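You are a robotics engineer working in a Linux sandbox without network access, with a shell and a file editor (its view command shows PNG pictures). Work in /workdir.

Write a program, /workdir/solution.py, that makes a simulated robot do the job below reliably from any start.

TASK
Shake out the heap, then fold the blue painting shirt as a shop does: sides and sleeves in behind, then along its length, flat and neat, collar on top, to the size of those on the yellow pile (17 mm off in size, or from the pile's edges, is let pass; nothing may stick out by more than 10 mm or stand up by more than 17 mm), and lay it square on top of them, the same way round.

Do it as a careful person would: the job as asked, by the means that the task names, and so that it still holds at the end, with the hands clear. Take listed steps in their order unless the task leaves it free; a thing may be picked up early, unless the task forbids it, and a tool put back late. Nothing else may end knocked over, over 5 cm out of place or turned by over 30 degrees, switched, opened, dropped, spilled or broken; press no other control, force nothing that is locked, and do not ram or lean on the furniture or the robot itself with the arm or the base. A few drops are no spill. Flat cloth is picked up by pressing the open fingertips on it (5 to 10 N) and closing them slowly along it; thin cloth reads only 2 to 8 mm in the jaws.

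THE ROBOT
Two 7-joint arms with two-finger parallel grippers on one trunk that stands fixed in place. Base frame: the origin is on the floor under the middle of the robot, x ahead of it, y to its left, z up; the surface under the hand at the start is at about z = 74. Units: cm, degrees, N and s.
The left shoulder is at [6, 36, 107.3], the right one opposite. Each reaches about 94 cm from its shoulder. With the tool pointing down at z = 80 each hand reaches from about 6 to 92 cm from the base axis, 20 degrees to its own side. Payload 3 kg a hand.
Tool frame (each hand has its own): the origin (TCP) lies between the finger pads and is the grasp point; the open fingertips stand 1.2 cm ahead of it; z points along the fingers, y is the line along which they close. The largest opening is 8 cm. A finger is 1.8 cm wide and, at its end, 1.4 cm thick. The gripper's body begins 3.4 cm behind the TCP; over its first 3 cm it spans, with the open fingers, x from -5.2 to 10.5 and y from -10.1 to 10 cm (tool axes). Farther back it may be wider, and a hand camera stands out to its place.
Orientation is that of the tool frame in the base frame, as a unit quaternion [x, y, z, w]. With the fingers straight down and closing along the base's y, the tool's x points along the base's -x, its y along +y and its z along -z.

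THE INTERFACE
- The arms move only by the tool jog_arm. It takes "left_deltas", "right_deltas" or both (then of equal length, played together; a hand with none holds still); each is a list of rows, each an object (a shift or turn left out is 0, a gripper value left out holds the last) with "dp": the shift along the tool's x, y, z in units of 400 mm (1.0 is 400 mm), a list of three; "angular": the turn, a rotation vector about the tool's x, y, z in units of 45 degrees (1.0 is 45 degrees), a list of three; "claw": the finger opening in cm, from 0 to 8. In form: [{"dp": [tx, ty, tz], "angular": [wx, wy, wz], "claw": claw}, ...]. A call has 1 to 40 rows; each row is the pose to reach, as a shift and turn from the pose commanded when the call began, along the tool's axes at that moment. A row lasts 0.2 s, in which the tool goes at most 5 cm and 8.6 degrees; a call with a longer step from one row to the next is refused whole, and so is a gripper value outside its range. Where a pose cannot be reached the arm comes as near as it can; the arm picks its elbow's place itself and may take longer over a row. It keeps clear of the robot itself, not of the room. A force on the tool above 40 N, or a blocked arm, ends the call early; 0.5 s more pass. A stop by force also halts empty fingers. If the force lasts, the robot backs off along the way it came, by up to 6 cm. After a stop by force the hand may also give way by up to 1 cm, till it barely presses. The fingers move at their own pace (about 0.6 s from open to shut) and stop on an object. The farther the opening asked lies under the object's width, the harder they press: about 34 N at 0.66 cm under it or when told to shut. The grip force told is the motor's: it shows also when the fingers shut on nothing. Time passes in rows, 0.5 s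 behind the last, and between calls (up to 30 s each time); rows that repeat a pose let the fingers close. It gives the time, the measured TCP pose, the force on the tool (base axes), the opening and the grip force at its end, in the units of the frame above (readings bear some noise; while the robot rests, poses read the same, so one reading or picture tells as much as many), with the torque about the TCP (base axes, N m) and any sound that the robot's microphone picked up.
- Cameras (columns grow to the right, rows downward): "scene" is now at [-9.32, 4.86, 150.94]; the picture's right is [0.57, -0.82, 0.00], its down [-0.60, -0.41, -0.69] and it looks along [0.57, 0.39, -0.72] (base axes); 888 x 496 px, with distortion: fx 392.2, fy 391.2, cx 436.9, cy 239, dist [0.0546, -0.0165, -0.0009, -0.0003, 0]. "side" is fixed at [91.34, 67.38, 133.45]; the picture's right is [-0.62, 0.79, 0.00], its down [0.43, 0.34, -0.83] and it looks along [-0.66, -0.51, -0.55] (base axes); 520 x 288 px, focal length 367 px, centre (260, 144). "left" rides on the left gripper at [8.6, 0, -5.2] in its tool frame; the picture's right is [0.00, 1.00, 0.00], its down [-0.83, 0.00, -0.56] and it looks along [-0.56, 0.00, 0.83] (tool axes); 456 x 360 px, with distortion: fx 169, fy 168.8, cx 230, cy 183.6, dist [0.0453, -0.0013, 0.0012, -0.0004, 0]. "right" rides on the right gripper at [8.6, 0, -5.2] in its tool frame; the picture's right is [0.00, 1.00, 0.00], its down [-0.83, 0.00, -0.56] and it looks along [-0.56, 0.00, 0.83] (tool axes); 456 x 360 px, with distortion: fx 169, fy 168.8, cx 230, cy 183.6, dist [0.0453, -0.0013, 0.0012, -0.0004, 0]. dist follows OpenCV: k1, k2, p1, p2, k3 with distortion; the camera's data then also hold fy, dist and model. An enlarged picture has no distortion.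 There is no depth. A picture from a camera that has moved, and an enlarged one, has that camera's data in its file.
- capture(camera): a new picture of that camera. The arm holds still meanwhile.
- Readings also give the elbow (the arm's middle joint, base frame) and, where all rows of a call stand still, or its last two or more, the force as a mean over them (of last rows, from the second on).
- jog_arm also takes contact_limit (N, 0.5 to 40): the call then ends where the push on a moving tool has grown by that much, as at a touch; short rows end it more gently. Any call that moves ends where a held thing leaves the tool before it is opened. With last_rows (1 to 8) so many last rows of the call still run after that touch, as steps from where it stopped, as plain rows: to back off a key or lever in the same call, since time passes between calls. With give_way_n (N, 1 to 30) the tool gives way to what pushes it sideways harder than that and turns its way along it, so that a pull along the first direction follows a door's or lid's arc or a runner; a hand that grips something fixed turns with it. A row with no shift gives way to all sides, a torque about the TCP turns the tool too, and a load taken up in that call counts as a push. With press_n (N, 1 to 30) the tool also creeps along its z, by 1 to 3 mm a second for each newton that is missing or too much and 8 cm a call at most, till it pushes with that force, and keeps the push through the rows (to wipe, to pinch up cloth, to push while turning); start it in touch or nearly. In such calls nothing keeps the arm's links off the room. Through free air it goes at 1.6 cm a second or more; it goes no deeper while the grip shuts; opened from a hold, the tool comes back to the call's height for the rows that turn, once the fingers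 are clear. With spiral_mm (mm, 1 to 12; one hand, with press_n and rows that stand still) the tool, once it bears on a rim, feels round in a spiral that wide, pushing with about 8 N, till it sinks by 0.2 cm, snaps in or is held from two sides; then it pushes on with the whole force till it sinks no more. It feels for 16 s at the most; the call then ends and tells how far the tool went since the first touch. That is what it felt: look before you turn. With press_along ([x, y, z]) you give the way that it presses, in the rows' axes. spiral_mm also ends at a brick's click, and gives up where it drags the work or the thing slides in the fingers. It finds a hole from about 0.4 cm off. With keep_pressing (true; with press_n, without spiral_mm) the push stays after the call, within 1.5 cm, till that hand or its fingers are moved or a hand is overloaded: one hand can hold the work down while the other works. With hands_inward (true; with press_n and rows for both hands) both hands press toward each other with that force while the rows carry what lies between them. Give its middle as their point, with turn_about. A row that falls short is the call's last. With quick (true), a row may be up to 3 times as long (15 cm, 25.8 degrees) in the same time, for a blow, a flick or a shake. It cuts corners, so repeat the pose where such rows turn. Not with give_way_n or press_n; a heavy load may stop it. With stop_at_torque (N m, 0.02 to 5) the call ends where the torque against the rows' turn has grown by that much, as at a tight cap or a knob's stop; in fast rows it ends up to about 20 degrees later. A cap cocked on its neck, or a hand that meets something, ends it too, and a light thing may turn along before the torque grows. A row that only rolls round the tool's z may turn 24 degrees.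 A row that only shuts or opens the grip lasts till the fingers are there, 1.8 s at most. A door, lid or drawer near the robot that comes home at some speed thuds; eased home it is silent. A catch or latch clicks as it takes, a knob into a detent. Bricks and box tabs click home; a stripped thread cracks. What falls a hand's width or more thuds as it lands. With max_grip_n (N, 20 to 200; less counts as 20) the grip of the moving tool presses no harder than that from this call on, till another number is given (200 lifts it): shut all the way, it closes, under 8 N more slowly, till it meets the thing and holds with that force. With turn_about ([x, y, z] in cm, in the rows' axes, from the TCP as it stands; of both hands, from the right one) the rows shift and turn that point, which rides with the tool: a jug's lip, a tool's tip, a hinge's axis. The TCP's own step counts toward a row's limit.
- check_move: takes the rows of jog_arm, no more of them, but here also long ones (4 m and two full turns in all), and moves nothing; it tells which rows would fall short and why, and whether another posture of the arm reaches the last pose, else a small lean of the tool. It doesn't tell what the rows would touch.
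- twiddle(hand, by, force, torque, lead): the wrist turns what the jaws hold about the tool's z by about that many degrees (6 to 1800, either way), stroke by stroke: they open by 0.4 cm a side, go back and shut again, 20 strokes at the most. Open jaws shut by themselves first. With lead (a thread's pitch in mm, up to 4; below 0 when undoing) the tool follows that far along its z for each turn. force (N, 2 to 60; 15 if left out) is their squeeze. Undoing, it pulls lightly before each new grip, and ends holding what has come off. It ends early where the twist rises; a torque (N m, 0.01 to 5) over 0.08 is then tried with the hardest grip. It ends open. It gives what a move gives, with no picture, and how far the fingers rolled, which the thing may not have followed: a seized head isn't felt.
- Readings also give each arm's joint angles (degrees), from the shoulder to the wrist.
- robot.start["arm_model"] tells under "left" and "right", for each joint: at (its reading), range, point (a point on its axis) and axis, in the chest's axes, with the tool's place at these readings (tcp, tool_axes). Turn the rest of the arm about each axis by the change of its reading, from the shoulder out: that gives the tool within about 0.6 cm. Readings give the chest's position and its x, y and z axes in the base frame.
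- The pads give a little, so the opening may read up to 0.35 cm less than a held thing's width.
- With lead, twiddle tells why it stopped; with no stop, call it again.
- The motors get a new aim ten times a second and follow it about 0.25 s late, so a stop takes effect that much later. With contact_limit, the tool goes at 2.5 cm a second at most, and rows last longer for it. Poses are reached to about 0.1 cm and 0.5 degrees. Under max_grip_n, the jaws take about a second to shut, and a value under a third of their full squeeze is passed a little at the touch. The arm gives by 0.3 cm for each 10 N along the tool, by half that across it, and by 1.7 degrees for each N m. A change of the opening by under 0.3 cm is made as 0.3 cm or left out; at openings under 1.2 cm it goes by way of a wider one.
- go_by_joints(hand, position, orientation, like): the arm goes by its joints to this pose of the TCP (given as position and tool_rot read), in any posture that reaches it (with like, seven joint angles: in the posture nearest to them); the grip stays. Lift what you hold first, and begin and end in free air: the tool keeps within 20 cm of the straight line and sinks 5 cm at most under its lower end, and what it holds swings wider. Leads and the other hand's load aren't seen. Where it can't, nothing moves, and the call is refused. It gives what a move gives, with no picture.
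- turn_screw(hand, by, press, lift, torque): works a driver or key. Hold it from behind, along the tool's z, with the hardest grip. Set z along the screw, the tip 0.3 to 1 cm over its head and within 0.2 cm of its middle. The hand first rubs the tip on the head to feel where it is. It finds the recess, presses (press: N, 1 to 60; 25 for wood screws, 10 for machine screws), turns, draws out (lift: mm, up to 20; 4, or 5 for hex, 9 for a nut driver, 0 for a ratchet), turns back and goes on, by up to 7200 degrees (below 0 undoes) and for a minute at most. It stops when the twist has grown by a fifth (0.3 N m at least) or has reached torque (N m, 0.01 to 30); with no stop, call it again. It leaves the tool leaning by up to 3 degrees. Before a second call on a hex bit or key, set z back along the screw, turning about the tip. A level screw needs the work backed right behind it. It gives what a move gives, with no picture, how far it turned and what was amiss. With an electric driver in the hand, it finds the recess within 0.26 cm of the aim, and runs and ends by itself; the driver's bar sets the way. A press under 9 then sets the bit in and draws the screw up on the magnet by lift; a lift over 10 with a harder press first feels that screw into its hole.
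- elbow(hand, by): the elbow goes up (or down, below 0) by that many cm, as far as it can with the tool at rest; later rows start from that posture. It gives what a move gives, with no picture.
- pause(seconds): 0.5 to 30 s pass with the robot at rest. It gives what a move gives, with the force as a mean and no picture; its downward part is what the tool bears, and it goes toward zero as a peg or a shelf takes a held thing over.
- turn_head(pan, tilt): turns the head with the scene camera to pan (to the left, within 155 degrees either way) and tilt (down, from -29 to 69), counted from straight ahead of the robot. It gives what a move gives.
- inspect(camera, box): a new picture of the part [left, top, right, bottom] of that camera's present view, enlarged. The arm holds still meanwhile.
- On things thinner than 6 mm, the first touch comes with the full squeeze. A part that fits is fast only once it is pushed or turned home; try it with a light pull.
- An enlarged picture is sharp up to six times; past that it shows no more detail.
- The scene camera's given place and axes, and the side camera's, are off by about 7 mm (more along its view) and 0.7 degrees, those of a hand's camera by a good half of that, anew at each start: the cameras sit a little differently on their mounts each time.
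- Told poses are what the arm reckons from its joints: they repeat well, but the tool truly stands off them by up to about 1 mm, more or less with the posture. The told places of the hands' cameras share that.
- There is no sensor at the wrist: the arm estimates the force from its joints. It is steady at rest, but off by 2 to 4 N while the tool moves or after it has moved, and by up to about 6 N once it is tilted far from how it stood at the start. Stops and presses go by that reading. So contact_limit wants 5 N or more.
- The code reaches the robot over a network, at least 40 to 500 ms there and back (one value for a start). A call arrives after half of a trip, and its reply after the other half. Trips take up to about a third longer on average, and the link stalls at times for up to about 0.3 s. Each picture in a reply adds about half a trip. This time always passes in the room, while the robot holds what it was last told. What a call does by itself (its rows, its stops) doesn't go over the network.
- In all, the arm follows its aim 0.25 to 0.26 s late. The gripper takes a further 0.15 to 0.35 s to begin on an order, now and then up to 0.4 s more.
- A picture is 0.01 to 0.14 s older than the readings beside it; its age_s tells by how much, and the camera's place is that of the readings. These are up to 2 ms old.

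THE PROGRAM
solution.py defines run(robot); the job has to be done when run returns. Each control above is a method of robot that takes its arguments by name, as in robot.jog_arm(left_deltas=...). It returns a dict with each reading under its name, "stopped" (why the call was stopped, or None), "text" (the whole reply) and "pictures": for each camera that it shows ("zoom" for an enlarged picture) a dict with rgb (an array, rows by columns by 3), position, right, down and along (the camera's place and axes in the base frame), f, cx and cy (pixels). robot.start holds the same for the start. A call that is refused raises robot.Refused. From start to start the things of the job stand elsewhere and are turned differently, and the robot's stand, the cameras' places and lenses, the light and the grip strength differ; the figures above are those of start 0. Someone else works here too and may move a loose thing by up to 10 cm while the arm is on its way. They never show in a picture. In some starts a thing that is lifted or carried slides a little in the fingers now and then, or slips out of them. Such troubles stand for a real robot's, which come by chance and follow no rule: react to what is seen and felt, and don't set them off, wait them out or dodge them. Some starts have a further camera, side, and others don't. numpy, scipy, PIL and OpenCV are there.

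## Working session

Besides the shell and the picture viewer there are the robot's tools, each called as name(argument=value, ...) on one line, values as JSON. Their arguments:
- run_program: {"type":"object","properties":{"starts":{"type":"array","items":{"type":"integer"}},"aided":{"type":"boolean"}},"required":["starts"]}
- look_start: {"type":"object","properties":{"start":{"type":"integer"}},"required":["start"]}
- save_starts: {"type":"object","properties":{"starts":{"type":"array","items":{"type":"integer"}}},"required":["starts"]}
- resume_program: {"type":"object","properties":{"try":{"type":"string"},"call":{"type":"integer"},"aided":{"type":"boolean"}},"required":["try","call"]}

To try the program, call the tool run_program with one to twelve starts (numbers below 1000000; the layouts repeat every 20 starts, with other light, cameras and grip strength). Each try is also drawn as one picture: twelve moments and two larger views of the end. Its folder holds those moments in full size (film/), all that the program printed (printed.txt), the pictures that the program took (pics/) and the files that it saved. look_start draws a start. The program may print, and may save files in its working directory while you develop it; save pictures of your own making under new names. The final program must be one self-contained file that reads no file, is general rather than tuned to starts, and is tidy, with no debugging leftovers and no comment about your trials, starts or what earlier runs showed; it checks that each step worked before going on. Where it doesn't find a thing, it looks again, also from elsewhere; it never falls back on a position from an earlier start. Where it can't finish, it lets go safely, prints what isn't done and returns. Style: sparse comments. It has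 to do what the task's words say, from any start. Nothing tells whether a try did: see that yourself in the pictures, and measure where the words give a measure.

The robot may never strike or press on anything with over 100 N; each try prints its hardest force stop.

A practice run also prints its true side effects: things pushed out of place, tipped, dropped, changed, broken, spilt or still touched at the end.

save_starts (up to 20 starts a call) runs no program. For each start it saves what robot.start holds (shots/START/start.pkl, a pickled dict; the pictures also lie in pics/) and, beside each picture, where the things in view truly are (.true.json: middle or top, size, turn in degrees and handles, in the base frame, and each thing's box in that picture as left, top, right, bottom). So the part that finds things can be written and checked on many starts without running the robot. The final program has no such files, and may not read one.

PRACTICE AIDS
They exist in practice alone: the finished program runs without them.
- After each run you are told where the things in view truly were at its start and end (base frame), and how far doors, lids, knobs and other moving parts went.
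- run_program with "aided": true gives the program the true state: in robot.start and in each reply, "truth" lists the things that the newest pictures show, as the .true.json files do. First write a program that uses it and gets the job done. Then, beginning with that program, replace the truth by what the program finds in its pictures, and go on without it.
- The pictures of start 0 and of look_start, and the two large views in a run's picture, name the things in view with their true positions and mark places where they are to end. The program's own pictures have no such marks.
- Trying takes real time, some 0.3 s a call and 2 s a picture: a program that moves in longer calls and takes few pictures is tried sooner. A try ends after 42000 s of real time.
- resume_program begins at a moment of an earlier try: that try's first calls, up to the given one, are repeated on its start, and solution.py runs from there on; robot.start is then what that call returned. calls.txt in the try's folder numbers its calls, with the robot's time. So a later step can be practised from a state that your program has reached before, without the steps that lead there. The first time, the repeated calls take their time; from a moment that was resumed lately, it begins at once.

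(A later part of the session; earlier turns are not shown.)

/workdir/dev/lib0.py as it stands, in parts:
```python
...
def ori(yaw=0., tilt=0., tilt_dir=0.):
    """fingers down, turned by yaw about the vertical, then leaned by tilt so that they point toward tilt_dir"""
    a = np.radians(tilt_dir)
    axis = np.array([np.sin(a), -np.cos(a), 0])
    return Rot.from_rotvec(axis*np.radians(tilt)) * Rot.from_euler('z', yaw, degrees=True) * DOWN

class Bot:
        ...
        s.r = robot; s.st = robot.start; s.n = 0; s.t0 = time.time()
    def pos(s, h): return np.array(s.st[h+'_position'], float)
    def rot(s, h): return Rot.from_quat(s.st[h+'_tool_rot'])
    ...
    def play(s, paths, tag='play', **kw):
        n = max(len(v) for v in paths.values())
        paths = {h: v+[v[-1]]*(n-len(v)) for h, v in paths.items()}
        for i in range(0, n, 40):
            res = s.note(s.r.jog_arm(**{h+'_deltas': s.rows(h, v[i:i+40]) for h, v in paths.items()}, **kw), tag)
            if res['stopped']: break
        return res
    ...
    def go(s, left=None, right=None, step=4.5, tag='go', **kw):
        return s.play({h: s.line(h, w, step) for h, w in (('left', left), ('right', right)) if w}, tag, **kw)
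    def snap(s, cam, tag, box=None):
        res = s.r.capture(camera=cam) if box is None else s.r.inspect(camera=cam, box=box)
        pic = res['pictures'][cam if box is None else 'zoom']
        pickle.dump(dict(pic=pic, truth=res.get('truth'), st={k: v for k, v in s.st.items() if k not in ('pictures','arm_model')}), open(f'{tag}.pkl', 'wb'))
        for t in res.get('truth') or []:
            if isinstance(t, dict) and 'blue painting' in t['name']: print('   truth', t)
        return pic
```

View /workdir/dev/v.jpg

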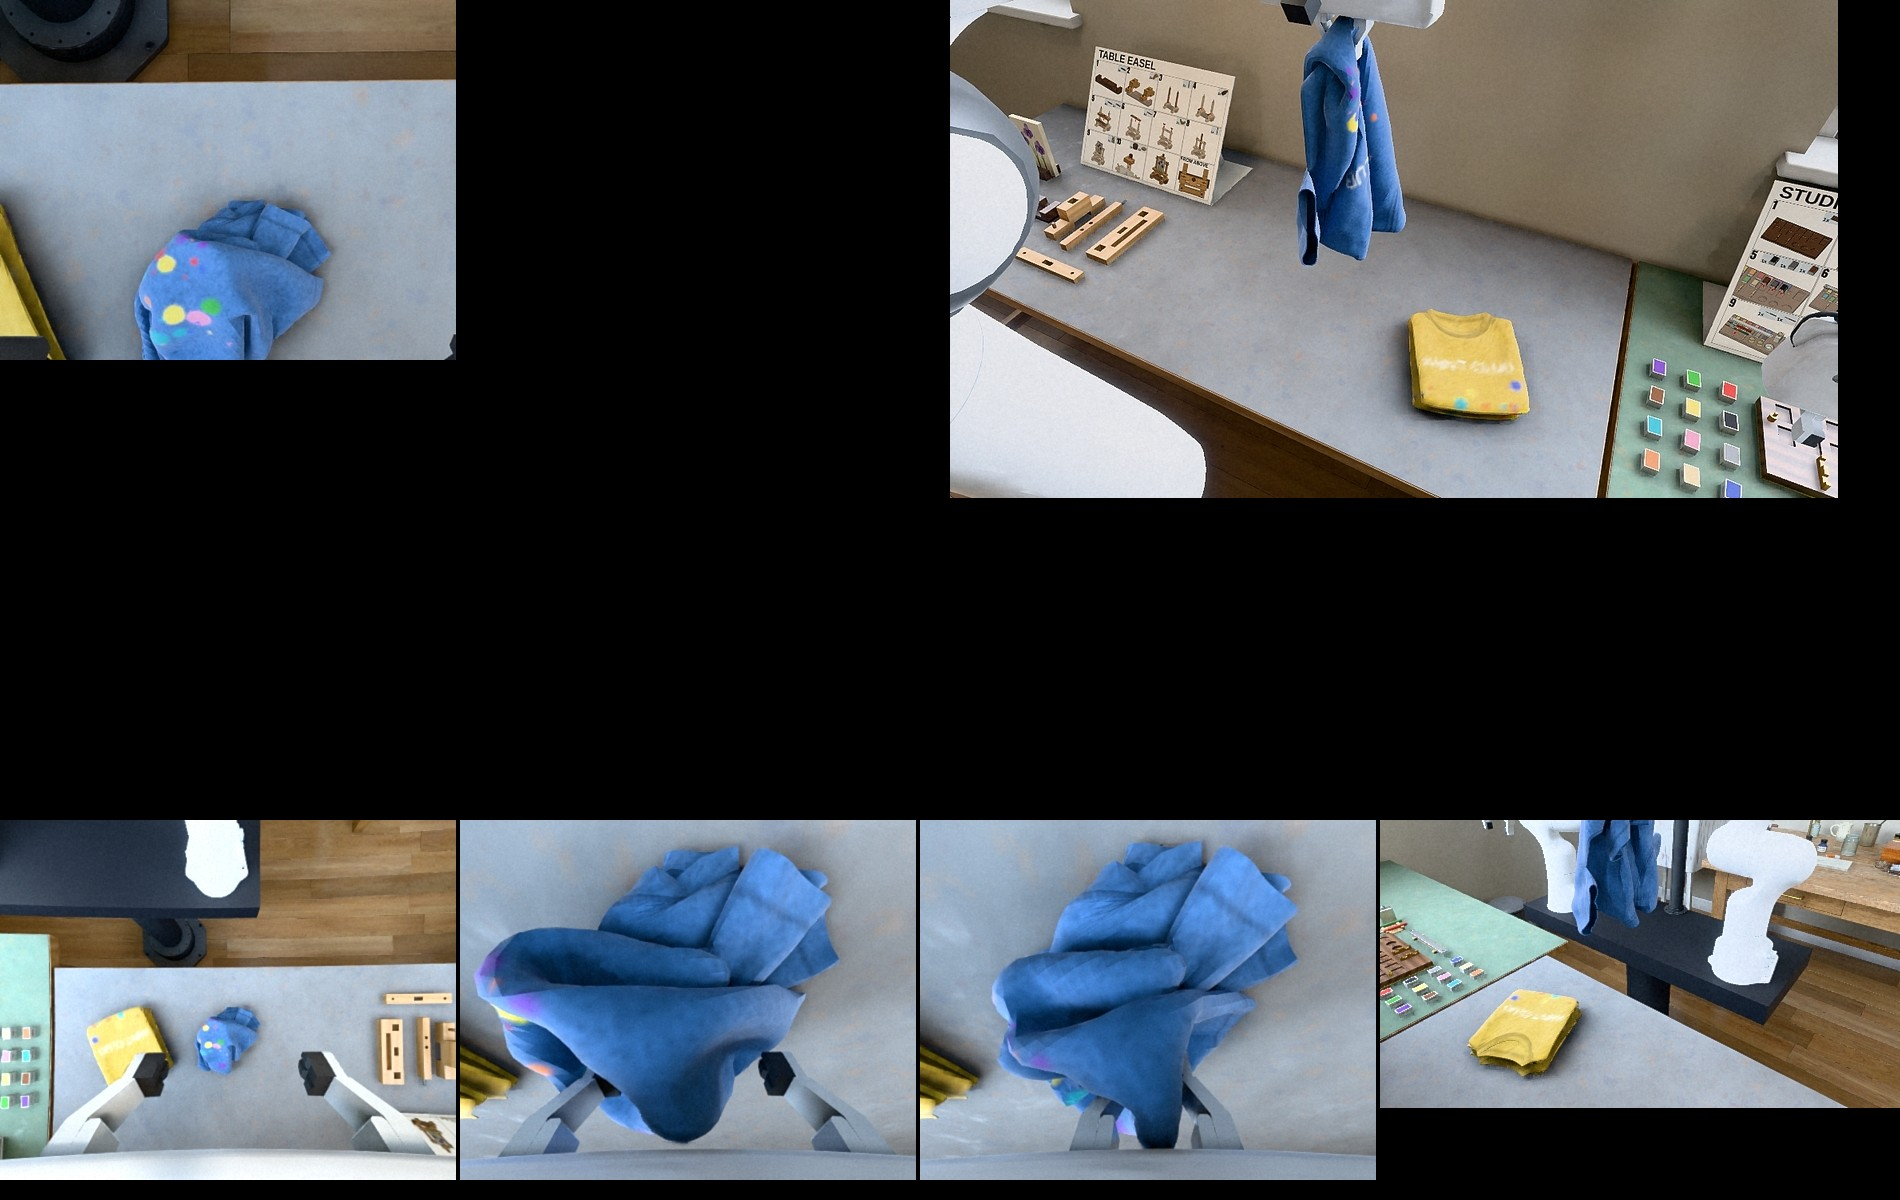

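```bash
cd /workdir; cat > dev/vis.py <<'EOF'
import numpy as np, cv2, pickle, json
from PIL import Image
def project(pic, P):
    d = np.asarray(P,float)-np.asarray(pic['position'])
    z = d@np.asarray(pic['along']); zz=np.maximum(z,1e-3)
    x = d@np.asarray(pic['right'])/zz; y = d@np.asarray(pic['down'])/zz
    if 'dist' in pic:
        k1,k2,p1,p2,k3 = pic['dist']; r2=np.minimum(x*x+y*y,6)
        g=1+k1*r2+k2*r2**2+k3*r2**3
        x,y = x*g+2*p1*x*y+p2*(r2+2*x*x), y*g+p1*(r2+2*y*y)+2*p2*x*y
    u=pic['f']*x+pic['cx']; v=pic.get('fy',pic['f'])*y+pic['cy']
    return np.stack([np.where(z>0,u,-9),np.where(z>0,v,-9)],-1)
def ortho(pic,z=74,x0=15,x1=100,y0=-30,y1=110,s=8,grid=True):
    X,Y=np.meshgrid(x1-np.arange((x1-x0)*s)/s,y1-np.arange((y1-y0)*s)/s,indexing='ij')
    uv=project(pic,np.stack([X,Y,np.full_like(X,z)],-1)).astype(np.float32)
    im=cv2.remap(np.ascontiguousarray(pic['rgb']),uv[...,0],uv[...,1],cv2.INTER_CUBIC)
    if grid:
        for x in range(-(-x0//10)*10,x1,10):
            for y in range(-(-y0//10)*10,y1,10):
                cv2.drawMarker(im,(int((y1-y)*s),int((x1-x)*s)),(255,0,0),cv2.MARKER_CROSS,7,1)
            cv2.putText(im,str(x),(2,int((x1-x)*s)+4),0,.4,(255,0,0))
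        for y in range(-(-y0//10)*10,y1,10): cv2.putText(im,str(y),(int((y1-y)*s)-8,12),0,.4,(255,0,0))
    return im
def load(path):
    if path.endswith('.pkl'): return pickle.load(open(path,'rb'))['pic']
    p=json.load(open(path[:-4]+'.json')); p['rgb']=np.array(Image.open(path).convert('RGB')); return p
def montage(ims,cols,out='/workdir/dev/v.jpg',labels=None,scale=1):
    ims=[cv2.resize(np.ascontiguousarray(i),None,fx=scale,fy=scale,interpolation=cv2.INTER_AREA) if scale!=1 else np.ascontiguousarray(i).copy() for i in ims]
    w=max(i.shape[1] for i in ims);h=max(i.shape[0] for i in ims)
    M=np.zeros((h*((len(ims)+cols-1)//cols),w*cols,3),np.uint8)
    for k,i in enumerate(ims):
        if labels: cv2.putText(i,str(labels[k]),(4,i.shape[0]-6),0,.5,(0,0,0),3);cv2.putText(i,str(labels[k]),(4,i.shape[0]-6),0,.5,(255,255,0),1)
        M[k//cols*h:k//cols*h+i.shape[0],k%cols*w:k%cols*w+i.shape[1]]=i
    Image.fromarray(M).save(out,quality=88)
EOF
cd dev; python3 -c "
from vis import *
a=ortho(load('../runs/002_start0/top1.pkl'));b=ortho(load('../runs/002_start0/hangz.pkl'))
for im in (a,b):
  for r in (80,88): cv2.circle(im,(int((110+36)*8),int((100-6)*8)),r*8,(255,0,255),1)
  cv2.circle(im,(int((110-36)*8),int((100-6)*8)),80*8,(0,255,0),1)
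montage([a,b],1)"
```

```text
(no output)
```

View /workdir/dev/v.jpg

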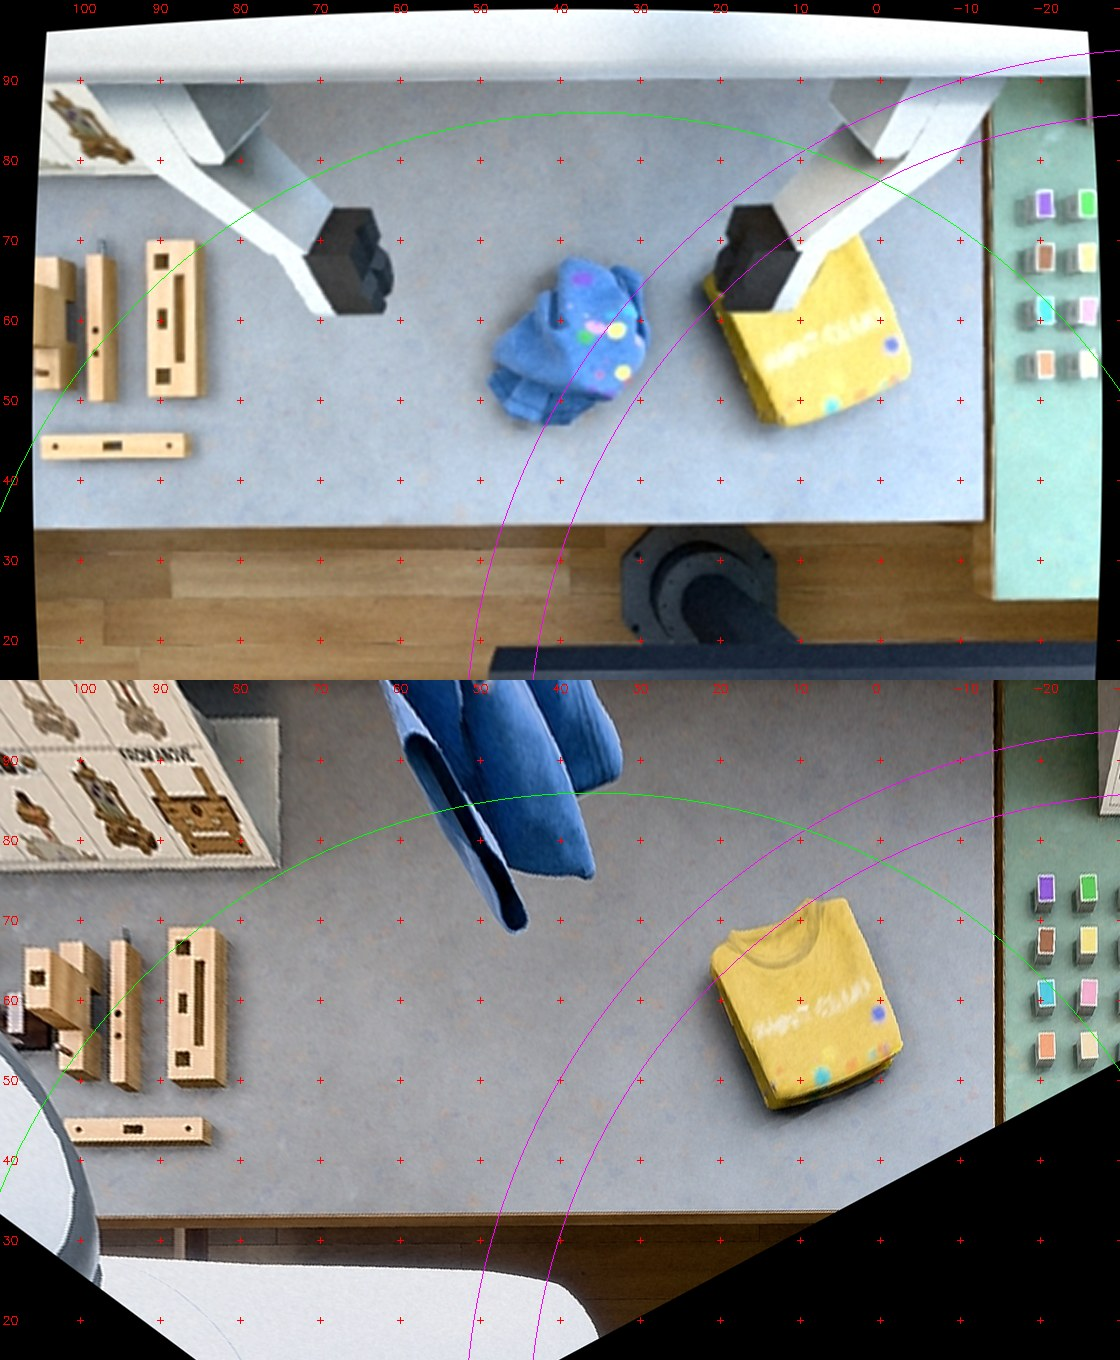

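```bash
cd /workdir/dev; cat > kin.py <<'EOF'
import numpy as np, pickle
from scipy.spatial.transform import Rotation as Rot
ST=pickle.load(open('/workdir/shots/0/start.pkl','rb'))
def rodr(a,t):
    K=np.array([[0,-a[2],a[1]],[a[2],0,-a[0]],[-a[1],a[0],0]]);return np.eye(3)+np.sin(t)*K+(1-np.cos(t))*K@K
class Arm:
    def __init__(s,h,st=ST):
        m=st['arm_model'][h]; c=np.array(st['chest position'])
        s.at=np.radians(m['at']); s.rng=np.radians(m['range']); s.pt=np.array(m['point'])+c
        s.ax=np.array(m['axis']); s.ax/=np.linalg.norm(s.ax,axis=1)[:,None]
        s.tcp=np.array(m['tcp'])+c; s.R=Rot.from_matrix(np.array(m['tool_axes']).T).as_matrix(); s.q=s.at.copy()
    def fk(s,q):
        R=np.eye(3);t=np.zeros(3);P=[];A=[]
        for i in range(7):
            P.append(R@s.pt[i]+t);A.append(R@s.ax[i])
            Ri=rodr(s.ax[i],q[i]-s.at[i]); t=t+R@(s.pt[i]-Ri@s.pt[i]); R=R@Ri
        return R@s.tcp+t,R@s.R,np.array(P),np.array(A)
    def ik(s,p,r,q=None,it=40):
        q=(s.q if q is None else q).copy(); Rm=r.as_matrix()
        for k in range(it):
            x,R,P,A=s.fk(q)
            e=np.r_[(p-x),30*Rot.from_matrix(Rm@R.T).as_rotvec()]
            if np.abs(e).max()<.02 and k>1: break
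            J=np.vstack([np.cross(A,x-P).T,30*A.T])
            Ji=J.T@np.linalg.inv(J@J.T+2*np.eye(6))
            mid=s.rng.mean(1);half=(s.rng[:,1]-s.rng[:,0])/2
            g=-((q-mid)/half)**5*.15; g[2]-=.03*q[2]
            d=Ji@e+(np.eye(7)-Ji@J)@g*(k<it-10)
            q=np.clip(q+d*min(1,.2/max(np.abs(d).max(),1e-9)),s.rng[:,0],s.rng[:,1])
        x,R,P,A=s.fk(q)
        return q,np.linalg.norm(p-x),np.degrees(Rot.from_matrix(Rm@R.T).magnitude())
    def path(s,p,r,n=12):
        from scipy.spatial.transform import Slerp
        x,R,_,_=s.fk(s.q); sl=Slerp([0,1],Rot.concatenate([Rot.from_matrix(R),r])); q=s.q
        for t in np.arange(1,n+1)/n: q,e,a=s.ik(x+(np.array(p)-x)*t,sl(t),q)
        return q,e,a
if __name__=='__main__':
    from lib0 import ori
    R=Arm('right')
    for z in (75.2,80,100,120,135,140):
        out=[]
        for tilt in (0,15,30,45,60,75,90):
            best=0
            for rad in np.arange(95,50,-1):
                a=np.radians(55); p=np.array([6+rad*np.cos(a),-36+rad*np.sin(a),z])
                q,e,an=R.path(p,ori(55,tilt,55),4)
                if e<.2 and an<.5: best=rad;break
            out.append(int(best))
        print(z,out)
EOF
time python3 kin.py
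```

```text
75.2 [80, 84, 87, 88, 87, 0, 0]
80 [80, 85, 88, 90, 90, 87, 0]
100 [79, 85, 89, 92, 94, 93, 0]
120 [72, 79, 85, 89, 92, 93, 92]
135 [62, 70, 77, 83, 87, 90, 90]
140 [57, 65, 73, 80, 85, 88, 88]
real	0m30.735s
user	0m30.519s
sys	0m0.248s
```

```bash
cd /workdir/dev; cat > lib1.py <<'EOF'
from scipy import ndimage as ndi
TZ = 74.0
def project(pic, P):
    d = np.asarray(P,float)-np.asarray(pic['position'])
    z = d@np.asarray(pic['along']); zz=np.maximum(z,1e-3)
    x = d@np.asarray(pic['right'])/zz; y = d@np.asarray(pic['down'])/zz
    if 'dist' in pic:
        k1,k2,p1,p2,k3 = pic['dist']; r2=np.minimum(x*x+y*y,4)
        g=1+k1*r2+k2*r2**2+k3*r2**3
        x,y = x*g+2*p1*x*y+p2*(r2+2*x*x), y*g+p1*(r2+2*y*y)+2*p2*x*y
    u=pic['f']*x+pic['cx']; v=pic.get('fy',pic['f'])*y+pic['cy']
    return np.stack([np.where(z>0,u,-9),np.where(z>0,v,-9)],-1)
def rays(pic, uv):
    K=np.array([[pic['f'],0,pic['cx']],[0,pic.get('fy',pic['f']),pic['cy']],[0,0,1.]])
    n=cv2.undistortPoints(np.asarray(uv,np.float64).reshape(-1,1,2),K,np.asarray(pic.get('dist',np.zeros(5)),float)).reshape(-1,2)
    return n[:,:1]*pic['right']+n[:,1:]*pic['down']+np.asarray(pic['along'])
def blue(pic):
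    im=cv2.GaussianBlur(pic['rgb'],(0,0),.7).astype(np.float32)+8
    m=(np.log(im[...,2]/im[...,0])>.45)&(im[...,2]>40)&(im[...,2]>im[...,1]*1.08)
    lab,n=ndi.label(ndi.binary_opening(m))
    if not n: return m
    return ndi.binary_fill_holes(lab==1+np.argmax(np.bincount(lab.ravel())[1:]))
def onplane(pic,z=TZ+.4):
    v,u=np.nonzero(blue(pic)); d=rays(pic,np.c_[u,v]); d=d[d[:,2]<-.2]
    return (pic['position']+d*((z-pic['position'][2])/d[:,2:]))[:,:2]
def hang_z(pic,xy):
    v,u=np.nonzero(blue(pic)); d=rays(pic,np.c_[u,v]); o=np.asarray(pic['position'])
    t=((np.asarray(xy)-o[:2])@d[:,:2].T)/(d[:,:2]**2).sum(1)
    return np.percentile(o[2]+t*d[:,2],.1)
def tip_of(P,dirn):
    tip=P[np.argsort(P@dirn)[-3:]].mean(0)
    near=P[np.linalg.norm(P-tip,axis=1)<5]; u=near.mean(0)-tip
    return tip,u/np.linalg.norm(u)
def unit(a): return np.array([np.cos(np.radians(a)),np.sin(np.radians(a))])
def ang(u): return np.degrees(np.arctan2(u[1],u[0]))
def wrap(a,c,m=180): return (a-c+m/2)%m-m/2+c
def pinch(b,h,xy,r,w=8,force=7,tag='pinch',ztop=TZ):
    zdir=r.apply([0,0,1]); p=np.r_[xy,ztop+1.2]
    b.go(**{h:[(p+[0,0,7],r,w),(p+[0,0,.9],r,w)]},tag=tag+' down')
    here=(b.pos(h),b.rot(h))
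    b.play({h:[(*here,None)]*4},tag+' press',press_n=force)
    here=(b.pos(h),b.rot(h))
    b.play({h:[(*here,0)]},tag+' shut',press_n=force)
def shake(b,hands,vec,n=3,half=1):
    paths={}
    for h in hands:
        p,r=b.pos(h),b.rot(h)
        paths[h]=([(p+vec,r,None)]*half+[(p,r,None)]*half)*n+[(p,r,None)]*2
    b.play(paths,'shake',quick=True)
STARTS={0:46.2,1:38.43,2:39.9,3:34.91,4:37.68,5:31.67,6:32.95,7:35.01,8:34.06,9:34.41,10:37.96,11:32.43,12:38.38,13:37.32,14:34.57,15:43.36,16:44.54,17:37.64,18:34.32,19:37.22}
def start_id(robot): return min(STARTS,key=lambda k:abs(STARTS[k]-robot.start['left_position'][0]))
EOF
cat > e2.py <<'EOF'
def run(robot):
    b = Bot(robot); k=start_id(robot); print('start',k)
    P=onplane(robot.start['pictures']['left'],TZ+4); c=(P.min(0)+P.max(0))/2
    c=c+[(0,0),(4,0),(-4,0),(0,5),(0,-4),(-4,4)][k%6]
    b.go(left=[((*c,92),ori(0)),((*c,77.5),ori(0))], right=[((35,-15,110),ori(40,20,60))])
    b.go(left=[(None,None,0)])
    b.go(left=[((*c,100),ori(0)),((48,28,135),ori(0,20,0))])
    shake(b,['left'],[np.array([0,0,-12.]),np.array([0,12.,0]),np.array([0,0,-14.])][k%3],3,[1,1,2][k%3])
    robot.turn_head(pan=26,tilt=40)
    s=b.snap('scene','s1s'); b.snap('right','s1r')
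    z=hang_z(s,b.pos('left')[:2]); L=b.pos('left')[2]-z; print('hang',z,L)
    b.go(left=[((48,24,TZ+L+4),ori(0,20,0))])
    b.go(left=[((50,24+26,TZ+max(L-20,4)),ori(0))],right=[((42,18,100),ori(55))],step=3)
    pic=b.snap('right','t1'); b.snap('scene','t1s')
    tip,u=tip_of(onplane(pic),unit(-95)); print('tip',tip,u)
    across=k%2==0
    pinch(b,'right',tip+u*(2.5 if across else 1.5),ori(wrap(ang(u)+(0 if across else 90),40)),w=8 if across else 6)
    b.snap('right','g1')
    b.go(left=[(None,None,8),(b.pos('left')+[0,5,12],None,8)])
    b.go(left=[((50,72,112),ori(-70,35,-100))],right=[(b.pos('right')+[0,3,20],None),((42,32,142),ori(55,70,60))])
    shake(b,['right'],np.array([0,0,-12.]),3,1+(k//6)%2)
    s=b.snap('scene','s2s'); l=b.snap('left','s2l')
    z=hang_z(s,b.pos('right')[:2]); L=b.pos('right')[2]-z; print('hang',z,L,hang_z(l,b.pos('right')[:2]))
    L=np.clip(L,40,66)
    b.go(right=[((42,42,min(TZ+L+3,141)),ori(55,75,65))],step=3)
    b.go(right=[((42,17,TZ+L-19),ori(55,45,65))],left=[((42,50,100),ori(0))],step=3)
    pic=b.snap('left','t2'); b.snap('scene','t2s')
    tip,u=tip_of(onplane(pic),unit(90)); print('tip',tip,u)
    pinch(b,'left',tip+u*(2.5 if across else 1.5),ori(wrap(ang(u)+(0 if across else 90),-40)),w=8 if across else 6)
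    b.snap('left','g2')
    D=L-7
    rl=b.rot('left')
    b.go(left=[(b.pos('left')+[0,0,12],rl),((50,12+D,118),rl)],right=[((50,12,118),ori(55,45,65))])
    b.snap('scene','s3a')
    shake(b,['left','right'],np.array([0,0,-12.]),2,1)
    b.go(left=[((66,14+D,112),rl)],right=[((66,14,112),ori(55,50,50))])
    b.snap('scene','s3s',[200,50,700,330])
    b.go(left=[((38,16+D,77),rl)],right=[((38,16,77),ori(55,20,55))],step=3)
    b.go(left=[(None,None,8),(b.pos('left')+[0,0,12],None,8)],right=[(None,None,8),(b.pos('right')+[0,0,12],None,8)])
    b.go(left=[((62,42,120),ori(0,25,180))],right=[((35,-15,110),ori(40))])
    b.snap('left','t3'); b.snap('left','t3z',[110,30,350,220]); b.snap('scene','t3s')
EOF
cat > mock.py <<'EOF'
import sys, pickle, numpy as np, cv2, os
from scipy.spatial.transform import Rotation as Rot
sys.path.insert(0,'/workdir/dev')
from kin import Arm
from vis import project
class Mock:
    class Refused(Exception): pass
    def __init__(s,k,poly=None):
        s.start=pickle.load(open(f'/workdir/shots/{k}/start.pkl','rb')); s.t=0
        s.arm={h:Arm(h,s.start) for h in ('left','right')}; s.w={'left':8,'right':8}
        s.poly=np.array(poly if poly is not None else [(46,25,74),(40,35,74),(46,44,74),(54,35,74)],float)
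    def state(s,pics={}):
        d={'stopped':None,'text':'','time_s':round(s.t,1),'pictures':pics}
        for h,a in s.arm.items():
            x,R,P,A=a.fk(a.q)
            d.update({h+'_position':x.tolist(),h+'_tool_rot':Rot.from_matrix(R).as_quat().tolist(),h+'_contact_force':[0,0,0],h+'_grip_width':s.w[h],h+'_finger_force':0,h+'_joint angles':np.degrees(a.q).round(1).tolist(),h+'_elbow':P[3].tolist()})
        return d
    def gap(s):
        pts=[]
        for a in s.arm.values():
            x,R,P,A=a.fk(a.q); ch=[P[1],P[3],P[5],P[6]-R[:,2]*-0-R[:,2]*10,P[6]]
            pts.append(np.vstack([np.linspace(ch[i],ch[i+1],8) for i in range(4)]+[np.linspace(x-R[:,2]*7-R[:,1]*6,x-R[:,2]*7+R[:,1]*6,3)]))
        return np.linalg.norm(pts[0][:,None]-pts[1][None],axis=2).min()
    def jog_arm(s,left_deltas=None,right_deltas=None,quick=False,**kw):
        rows={h:r for h,r in (('left',left_deltas),('right',right_deltas)) if r}
        n=len(next(iter(rows.values()))); assert 1<=n<=40 and all(len(r)==n for r in rows.values())
        o={h:s.arm[h].fk(s.arm[h].q)[:2] for h in rows}; last={h:(np.zeros(3),Rot.identity()) for h in rows}; worst={}; gap=99
        for i in range(n):
            for h,r in rows.items():
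                a=s.arm[h]; dp=np.array(r[i].get('dp',[0,0,0]))*40; dr=Rot.from_rotvec(np.array(r[i].get('angular',[0,0,0]))*np.pi/4)
                m=3 if quick else 1
                assert np.linalg.norm(dp-last[h][0])<=5*m and np.degrees((last[h][1].inv()*dr).magnitude())<=8.6*m,(h,i,dp,last[h][0])
                last[h]=(dp,dr)
                a.q,e,an=a.ik(o[h][0]+o[h][1]@dp,Rot.from_matrix(o[h][1])*dr,it=25)
                if e>.3 or an>1.5: worst[h]=max(worst.get(h,(0,)),(round(e,1),round(an,1),i,np.degrees(a.q).round().tolist()))
                if 'claw' in r[i]: assert 0<=r[i]['claw']<=8; s.w[h]=max(r[i]['claw'],.4)
            gap=min(gap,s.gap())
        if worst: print('   !!! SHORT',worst)
        if gap<15: print('   !!! GAP',round(gap,1))
        s.t+=.2*n+.7
        return s.state()
    def turn_head(s,**k): s.t+=1; return s.state()
    def pause(s,seconds): s.t+=seconds; return s.state()
    def capture(s,camera):
        p=dict(s.start['pictures'][camera])
        if camera in s.arm:
            x,R,_,_=s.arm[camera].fk(s.arm[camera].q)
            p.update(position=x+R@[8.6,0,-5.2],right=R@[0,1,0],down=R@[-.8275,0,-.5615],along=R@[-.5615,0,.8275])
        im=np.full_like(p['rgb'],160); cv2.fillPoly(im,[project(p,s.poly).astype(np.int32)],(50,100,190)); im[100:108,100:108]=(50,100,190); p['rgb']=im
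        s.t+=.3
        return s.state({camera:p})
    def inspect(s,camera,box):
        r=s.capture(camera); r['pictures']={'zoom':r['pictures'][camera]}; return r
if __name__=='__main__':
    g={}; exec(compile(open('/workdir/solution.py').read(),'solution.py','exec'),g)
    os.makedirs('/tmp/mock',exist_ok=True); os.chdir('/tmp/mock')
    for k in sys.argv[1:]: g['run'](Mock(int(k)))
EOF
cat lib0.py lib1.py e2.py > ../solution.py; python3 mock.py 0 1 | cut -c1-200
```

```text
start 0
[go] t=2.5 real=0 stop=None l:[56.  39.1 77.5] F[0, 0, 0] w8 r:[ 35. -15. 110.] F[0, 0, 0] w8
[go] t=3.4 real=0 stop=None l:[56.  39.1 77.5] F[0, 0, 0] w0.4 r:[ 35. -15. 110.] F[0, 0, 0] w8
[go] t=6.9 real=0 stop=None l:[ 48.  28. 135.] F[0, 0, 0] w0.4 r:[ 35. -15. 110.] F[0, 0, 0] w8
[shake] t=9.2 real=0 stop=None l:[ 48.  28. 135.] F[0, 0, 0] w0.4 r:[ 35. -15. 110.] F[0, 0, 0] w8
hang 69.13112295657702 65.86779268577466
[go] t=12.1 real=0 stop=None l:[ 48.   24.  143.9] F[0, 0, 0] w0.4 r:[ 35. -15. 110.] F[0, 0, 0] w8
[go] t=15.2 real=0 stop=None l:[ 50.   50.  119.9] F[0, 0, 0] w0.4 r:[ 42.  18. 100.] F[0, 0, 0] w8
tip [45.88115465 24.8557858 ] [0.06782504 0.99769723]
[pinch down] t=17.9 real=0 stop=None l:[ 50.   50.  119.9] F[0, 0, 0] w0.4 r:[46.  27.3 76.1] F[0, 0, 0] w8.0
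[pinch press] t=19.4 real=0 stop=None l:[ 50.   50.  119.9] F[0, 0, 0] w0.4 r:[46.  27.3 76.1] F[0, 0, 0] w8.0
[pinch shut] t=20.3 real=0 stop=None l:[ 50.   50.  119.9] F[0, 0, 0] w0.4 r:[46.  27.3 76.1] F[0, 0, 0] w0.4
[go] t=22.1 real=0 stop=None l:[ 50.   55.  131.9] F[0, 0, 0] w8.0 r:[46.  27.3 76.1] F[0, 0, 0] w0.4
[go] t=26.0 real=1 stop=None l:[ 50.  72. 112.] F[0, 0, 0] w8.0 r:[ 42.  32. 142.] F[0, 0, 0] w0.4
[shake] t=28.3 real=1 stop=None l:[ 50.  72. 112.] F[0, 0, 0] w8.0 r:[ 42.  32. 142.] F[0, 0, 0] w0.4
hang 73.68569210488452 68.31425314087859 62.06694157247023
[go] t=30.4 real=1 stop=None l:[ 50.  72. 112.] F[0, 0, 0] w8.0 r:[ 42.  42. 141.] F[0, 0, 0] w0.4
[go] t=33.3 real=1 stop=None l:[ 42.  50. 100.] F[0, 0, 0] w8.0 r:[ 42.  17. 121.] F[0, 0, 0] w0.4
tip [45.75248026 43.94649609] [ 0.04214455 -0.99911152]
[pinch down] t=37.2 real=1 stop=None l:[45.9 41.4 76.1] F[0, 0, 0] w8.0 r:[ 42.  17. 121.] F[0, 0, 0] w0.4
[pinch press] t=38.7 real=1 stop=None l:[45.9 41.4 76.1] F[0, 0, 0] w8.0 r:[ 42.  17. 121.] F[0, 0, 0] w0.4
[pinch shut] t=39.6 real=1 stop=None l:[45.9 41.4 76.1] F[0, 0, 0] w0.4 r:[ 42.  17. 121.] F[0, 0, 0] w0.4
[go] t=43.2 real=1 stop=None l:[ 50.  71. 118.] F[0, 0, 0] w0.4 r:[ 50.  12. 118.] F[0, 0, 0] w0.4
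[shake] t=45.4 real=1 stop=None l:[ 50.  71. 118.] F[0, 0, 0] w0.4 r:[ 50.  12. 118.] F[0, 0, 0] w0.4
[go] t=46.9 real=1 stop=None l:[ 66.  73. 112.] F[0, 0, 0] w0.4 r:[ 66.  14. 112.] F[0, 0, 0] w0.4
[go] t=50.9 real=1 stop=None l:[38. 75. 77.] F[0, 0, 0] w0.4 r:[38. 16. 77.] F[0, 0, 0] w0.4
[go] t=52.4 real=1 stop=None l:[38. 75. 89.] F[0, 0, 0] w8.0 r:[38. 16. 89.] F[0, 0, 0] w8.0
[go] t=55.5 real=1 stop=None l:[ 62.  42. 120.] F[0, 0, 0] w8.0 r:[ 35. -15. 110.] F[0, 0, 0] w8.0
start 1
[go] t=2.7 real=0 stop=None l:[61.6 39.7 77.5] F[0, 0, 0] w8 r:[ 35. -15. 110.] F[0, 0, 0] w8
[go] t=3.6 real=0 stop=None l:[61.6 39.7 77.5] F[0, 0, 0] w0.4 r:[ 35. -15. 110.] F[0, 0, 0] w8
[go] t=7.3 real=0 stop=None l:[ 48.  28. 135.] F[0, 0, 0] w0.4 r:[ 35. -15. 110.] F[0, 0, 0] w8
[shake] t=9.6 real=0 stop=None l:[ 48.  28. 135.] F[0, 0, 0] w0.4 r:[ 35. -15. 110.] F[0, 0, 0] w8
hang 69.37144906561079 65.62727721609505
[go] t=12.5 real=0 stop=None l:[ 48.   24.  143.6] F[0, 0, 0] w0.4 r:[ 35. -15. 110.] F[0, 0, 0] w8
[go] t=15.6 real=0 stop=None l:[ 50.   50.  119.6] F[0, 0, 0] w0.4 r:[ 42.  18. 100.] F[0, 0, 0] w8
tip [45.88092758 24.85608587] [0.06781802 0.99769771]
[pinch down] t=18.9 real=0 stop=None l:[ 50.   50.  119.6] F[0, 0, 0] w0.4 r:[46.  26.4 76.1] F[0, 0, 0] w6.0
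[pinch press] t=20.4 real=0 stop=None l:[ 50.   50.  119.6] F[0, 0, 0] w0.4 r:[46.  26.4 76.1] F[0, 0, 0] w6.0
[pinch shut] t=21.3 real=0 stop=None l:[ 50.   50.  119.6] F[0, 0, 0] w0.4 r:[46.  26.3 76.1] F[0, 0, 0] w0.4
[go] t=23.1 real=0 stop=None l:[ 50.   55.  131.6] F[0, 0, 0] w8.0 r:[46.  26.3 76.1] F[0, 0, 0] w0.4
[go] t=27.2 real=0 stop=None l:[ 50.  72. 112.] F[0, 0, 0] w8.0 r:[ 42.  32. 142.] F[0, 0, 0] w0.4
[shake] t=29.5 real=0 stop=None l:[ 50.  72. 112.] F[0, 0, 0] w8.0 r:[ 42.  32. 142.] F[0, 0, 0] w0.4
hang 73.8163053431444 68.18239955545168 62.068863951937125
[go] t=31.6 real=0 stop=None l:[ 50.  72. 112.] F[0, 0, 0] w8.0 r:[ 42.  42. 141.] F[0, 0, 0] w0.4
[go] t=34.5 real=0 stop=None l:[ 42.  50. 100.] F[0, 0, 0] w8.0 r:[ 42.  17. 121.] F[0, 0, 0] w0.4
tip [45.75248177 43.94648497] [ 0.04214471 -0.99911152]
[pinch down] t=37.2 real=0 stop=None l:[45.8 42.4 76.1] F[0, 0, 0] w6.0 r:[ 42.  17. 121.] F[0, 0, 0] w0.4
[pinch press] t=38.7 real=0 stop=None l:[45.8 42.4 76.1] F[0, 0, 0] w6.0 r:[ 42.  17. 121.] F[0, 0, 0] w0.4
[pinch shut] t=39.6 real=1 stop=None l:[45.8 42.4 76.1] F[0, 0, 0] w0.4 r:[ 42.  17. 121.] F[0, 0, 0] w0.4
[go] t=43.2 real=1 stop=None l:[ 50.  71. 118.] F[0, 0, 0] w0.4 r:[ 50.  12. 118.] F[0, 0, 0] w0.4
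[shake] t=45.4 real=1 stop=None l:[ 50.  71. 118.] F[0, 0, 0] w0.4 r:[ 50.  12. 118.] F[0, 0, 0] w0.4
[go] t=46.9 real=1 stop=None l:[ 66.  73. 112.] F[0, 0, 0] w0.4 r:[ 66.  14. 112.] F[0, 0, 0] w0.4
[go] t=50.9 real=1 stop=None l:[38. 75. 77.] F[0, 0, 0] w0.4 r:[38. 16. 77.] F[0, 0, 0] w0.4
[go] t=52.4 real=1 stop=None l:[38. 75. 89.] F[0, 0, 0] w8.0 r:[38. 16. 89.] F[0, 0, 0] w8.0
[go] t=55.5 real=1 stop=None l:[ 62.  42. 120.] F[0, 0, 0] w8.0 r:[ 35. -15. 110.] F[0, 0, 0] w8.0
```

```bash
cd /workdir/dev; python3 -c "
exec(open('lib0.py').read()); exec(open('lib1.py').read())
from vis import montage
ims=[]
for s in range(12):
    st=pickle.load(open(f'../shots/{s}/start.pkl','rb'))
    out=[]
    for c in ('scene','left','right'):
        p=st['pictures'][c]; m=blue(p); im=p['rgb'].astype(float)+8; l=np.log(im[...,2]/im[...,0])
        ring=ndi.binary_dilation(m,iterations=14)&~ndi.binary_dilation(m,iterations=5)
        P=onplane(p,78)
        out.append(f'{c} in {np.percentile(l[m],[15,50]).round(2)} out {np.percentile(l[ring],[50,98]).round(2)} c {((P.min(0)+P.max(0))/2).round()}')
    print(s,*out)
"
```

```text
0 scene in [0.55 0.83] out [0.06 0.14] c [54. 36.] left in [0.67 0.98] out [0.17 0.26] c [56. 39.] right in [0.57 0.88] out [0.14 0.22] c [55. 36.]
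1 scene in [0.63 0.8 ] out [0.01 0.26] c [58. 39.] left in [0.61 0.81] out [0.03 0.11] c [58. 40.] right in [0.78 0.88] out [0.03 0.09] c [58. 37.]
2 scene in [0.5  0.66] out [-0.03  0.16] c [55. 39.] left in [0.59 0.75] out [0.02 0.16] c [55. 39.] right in [0.56 0.75] out [0.08 0.14] c [55. 37.]
3 scene in [0.64 0.82] out [0.01 0.32] c [58. 39.] left in [0.61 0.79] out [0.02 0.07] c [56. 40.] right in [0.75 0.85] out [0.01 0.05] c [58. 37.]
4 scene in [0.54 0.66] out [-0.1   0.25] c [57. 38.] left in [0.53 0.64] out [-0.07  0.45] c [56. 41.] right in [0.63 0.8 ] out [-0.05  0.61] c [57. 37.]
5 scene in [0.54 0.73] out [-0.02  0.03] c [55. 38.] left in [0.55 0.7 ] out [-0.01  0.09] c [54. 38.] right in [0.48 0.7 ] out [-0.07  0.42] c [56. 37.]
6 scene in [0.55 0.84] out [0.08 0.13] c [56. 38.] left in [0.63 0.84] out [0.1  0.15] c [54. 39.] right in [0.53 0.82] out [0.08 0.13] c [57. 36.]
7 scene in [0.53 0.78] out [0.07 0.11] c [54. 36.] left in [0.57 0.74] out [0.03 0.09] c [54. 39.] right in [0.53 0.73] out [0.04 0.09] c [56. 36.]
8 scene in [0.59 0.73] out [-0.03  0.33] c [56. 41.] left in [0.57 0.68] out [-0.01  0.45] c [58. 40.] right in [0.61 0.75] out [-0.05  0.7 ] c [56. 36.]
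9 scene in [0.54 0.8 ] out [-0.01  0.04] c [55. 38.] left in [0.6  0.79] out [0.03 0.09] c [55. 39.] right in [0.54 0.79] out [0.07 0.11] c [56. 37.]
10 scene in [0.63 0.82] out [0.   0.39] c [55. 38.] left in [0.56 0.83] out [0.03 0.07] c [58. 41.] right in [0.73 0.97] out [0.13 0.4 ] c [58. 39.]
11 scene in [0.6 0.9] out [0.16 0.2 ] c [56. 37.] left in [0.6  0.82] out [0.1  0.15] c [55. 39.] right in [0.54 0.76] out [0.04 0.09] c [55. 36.]
```

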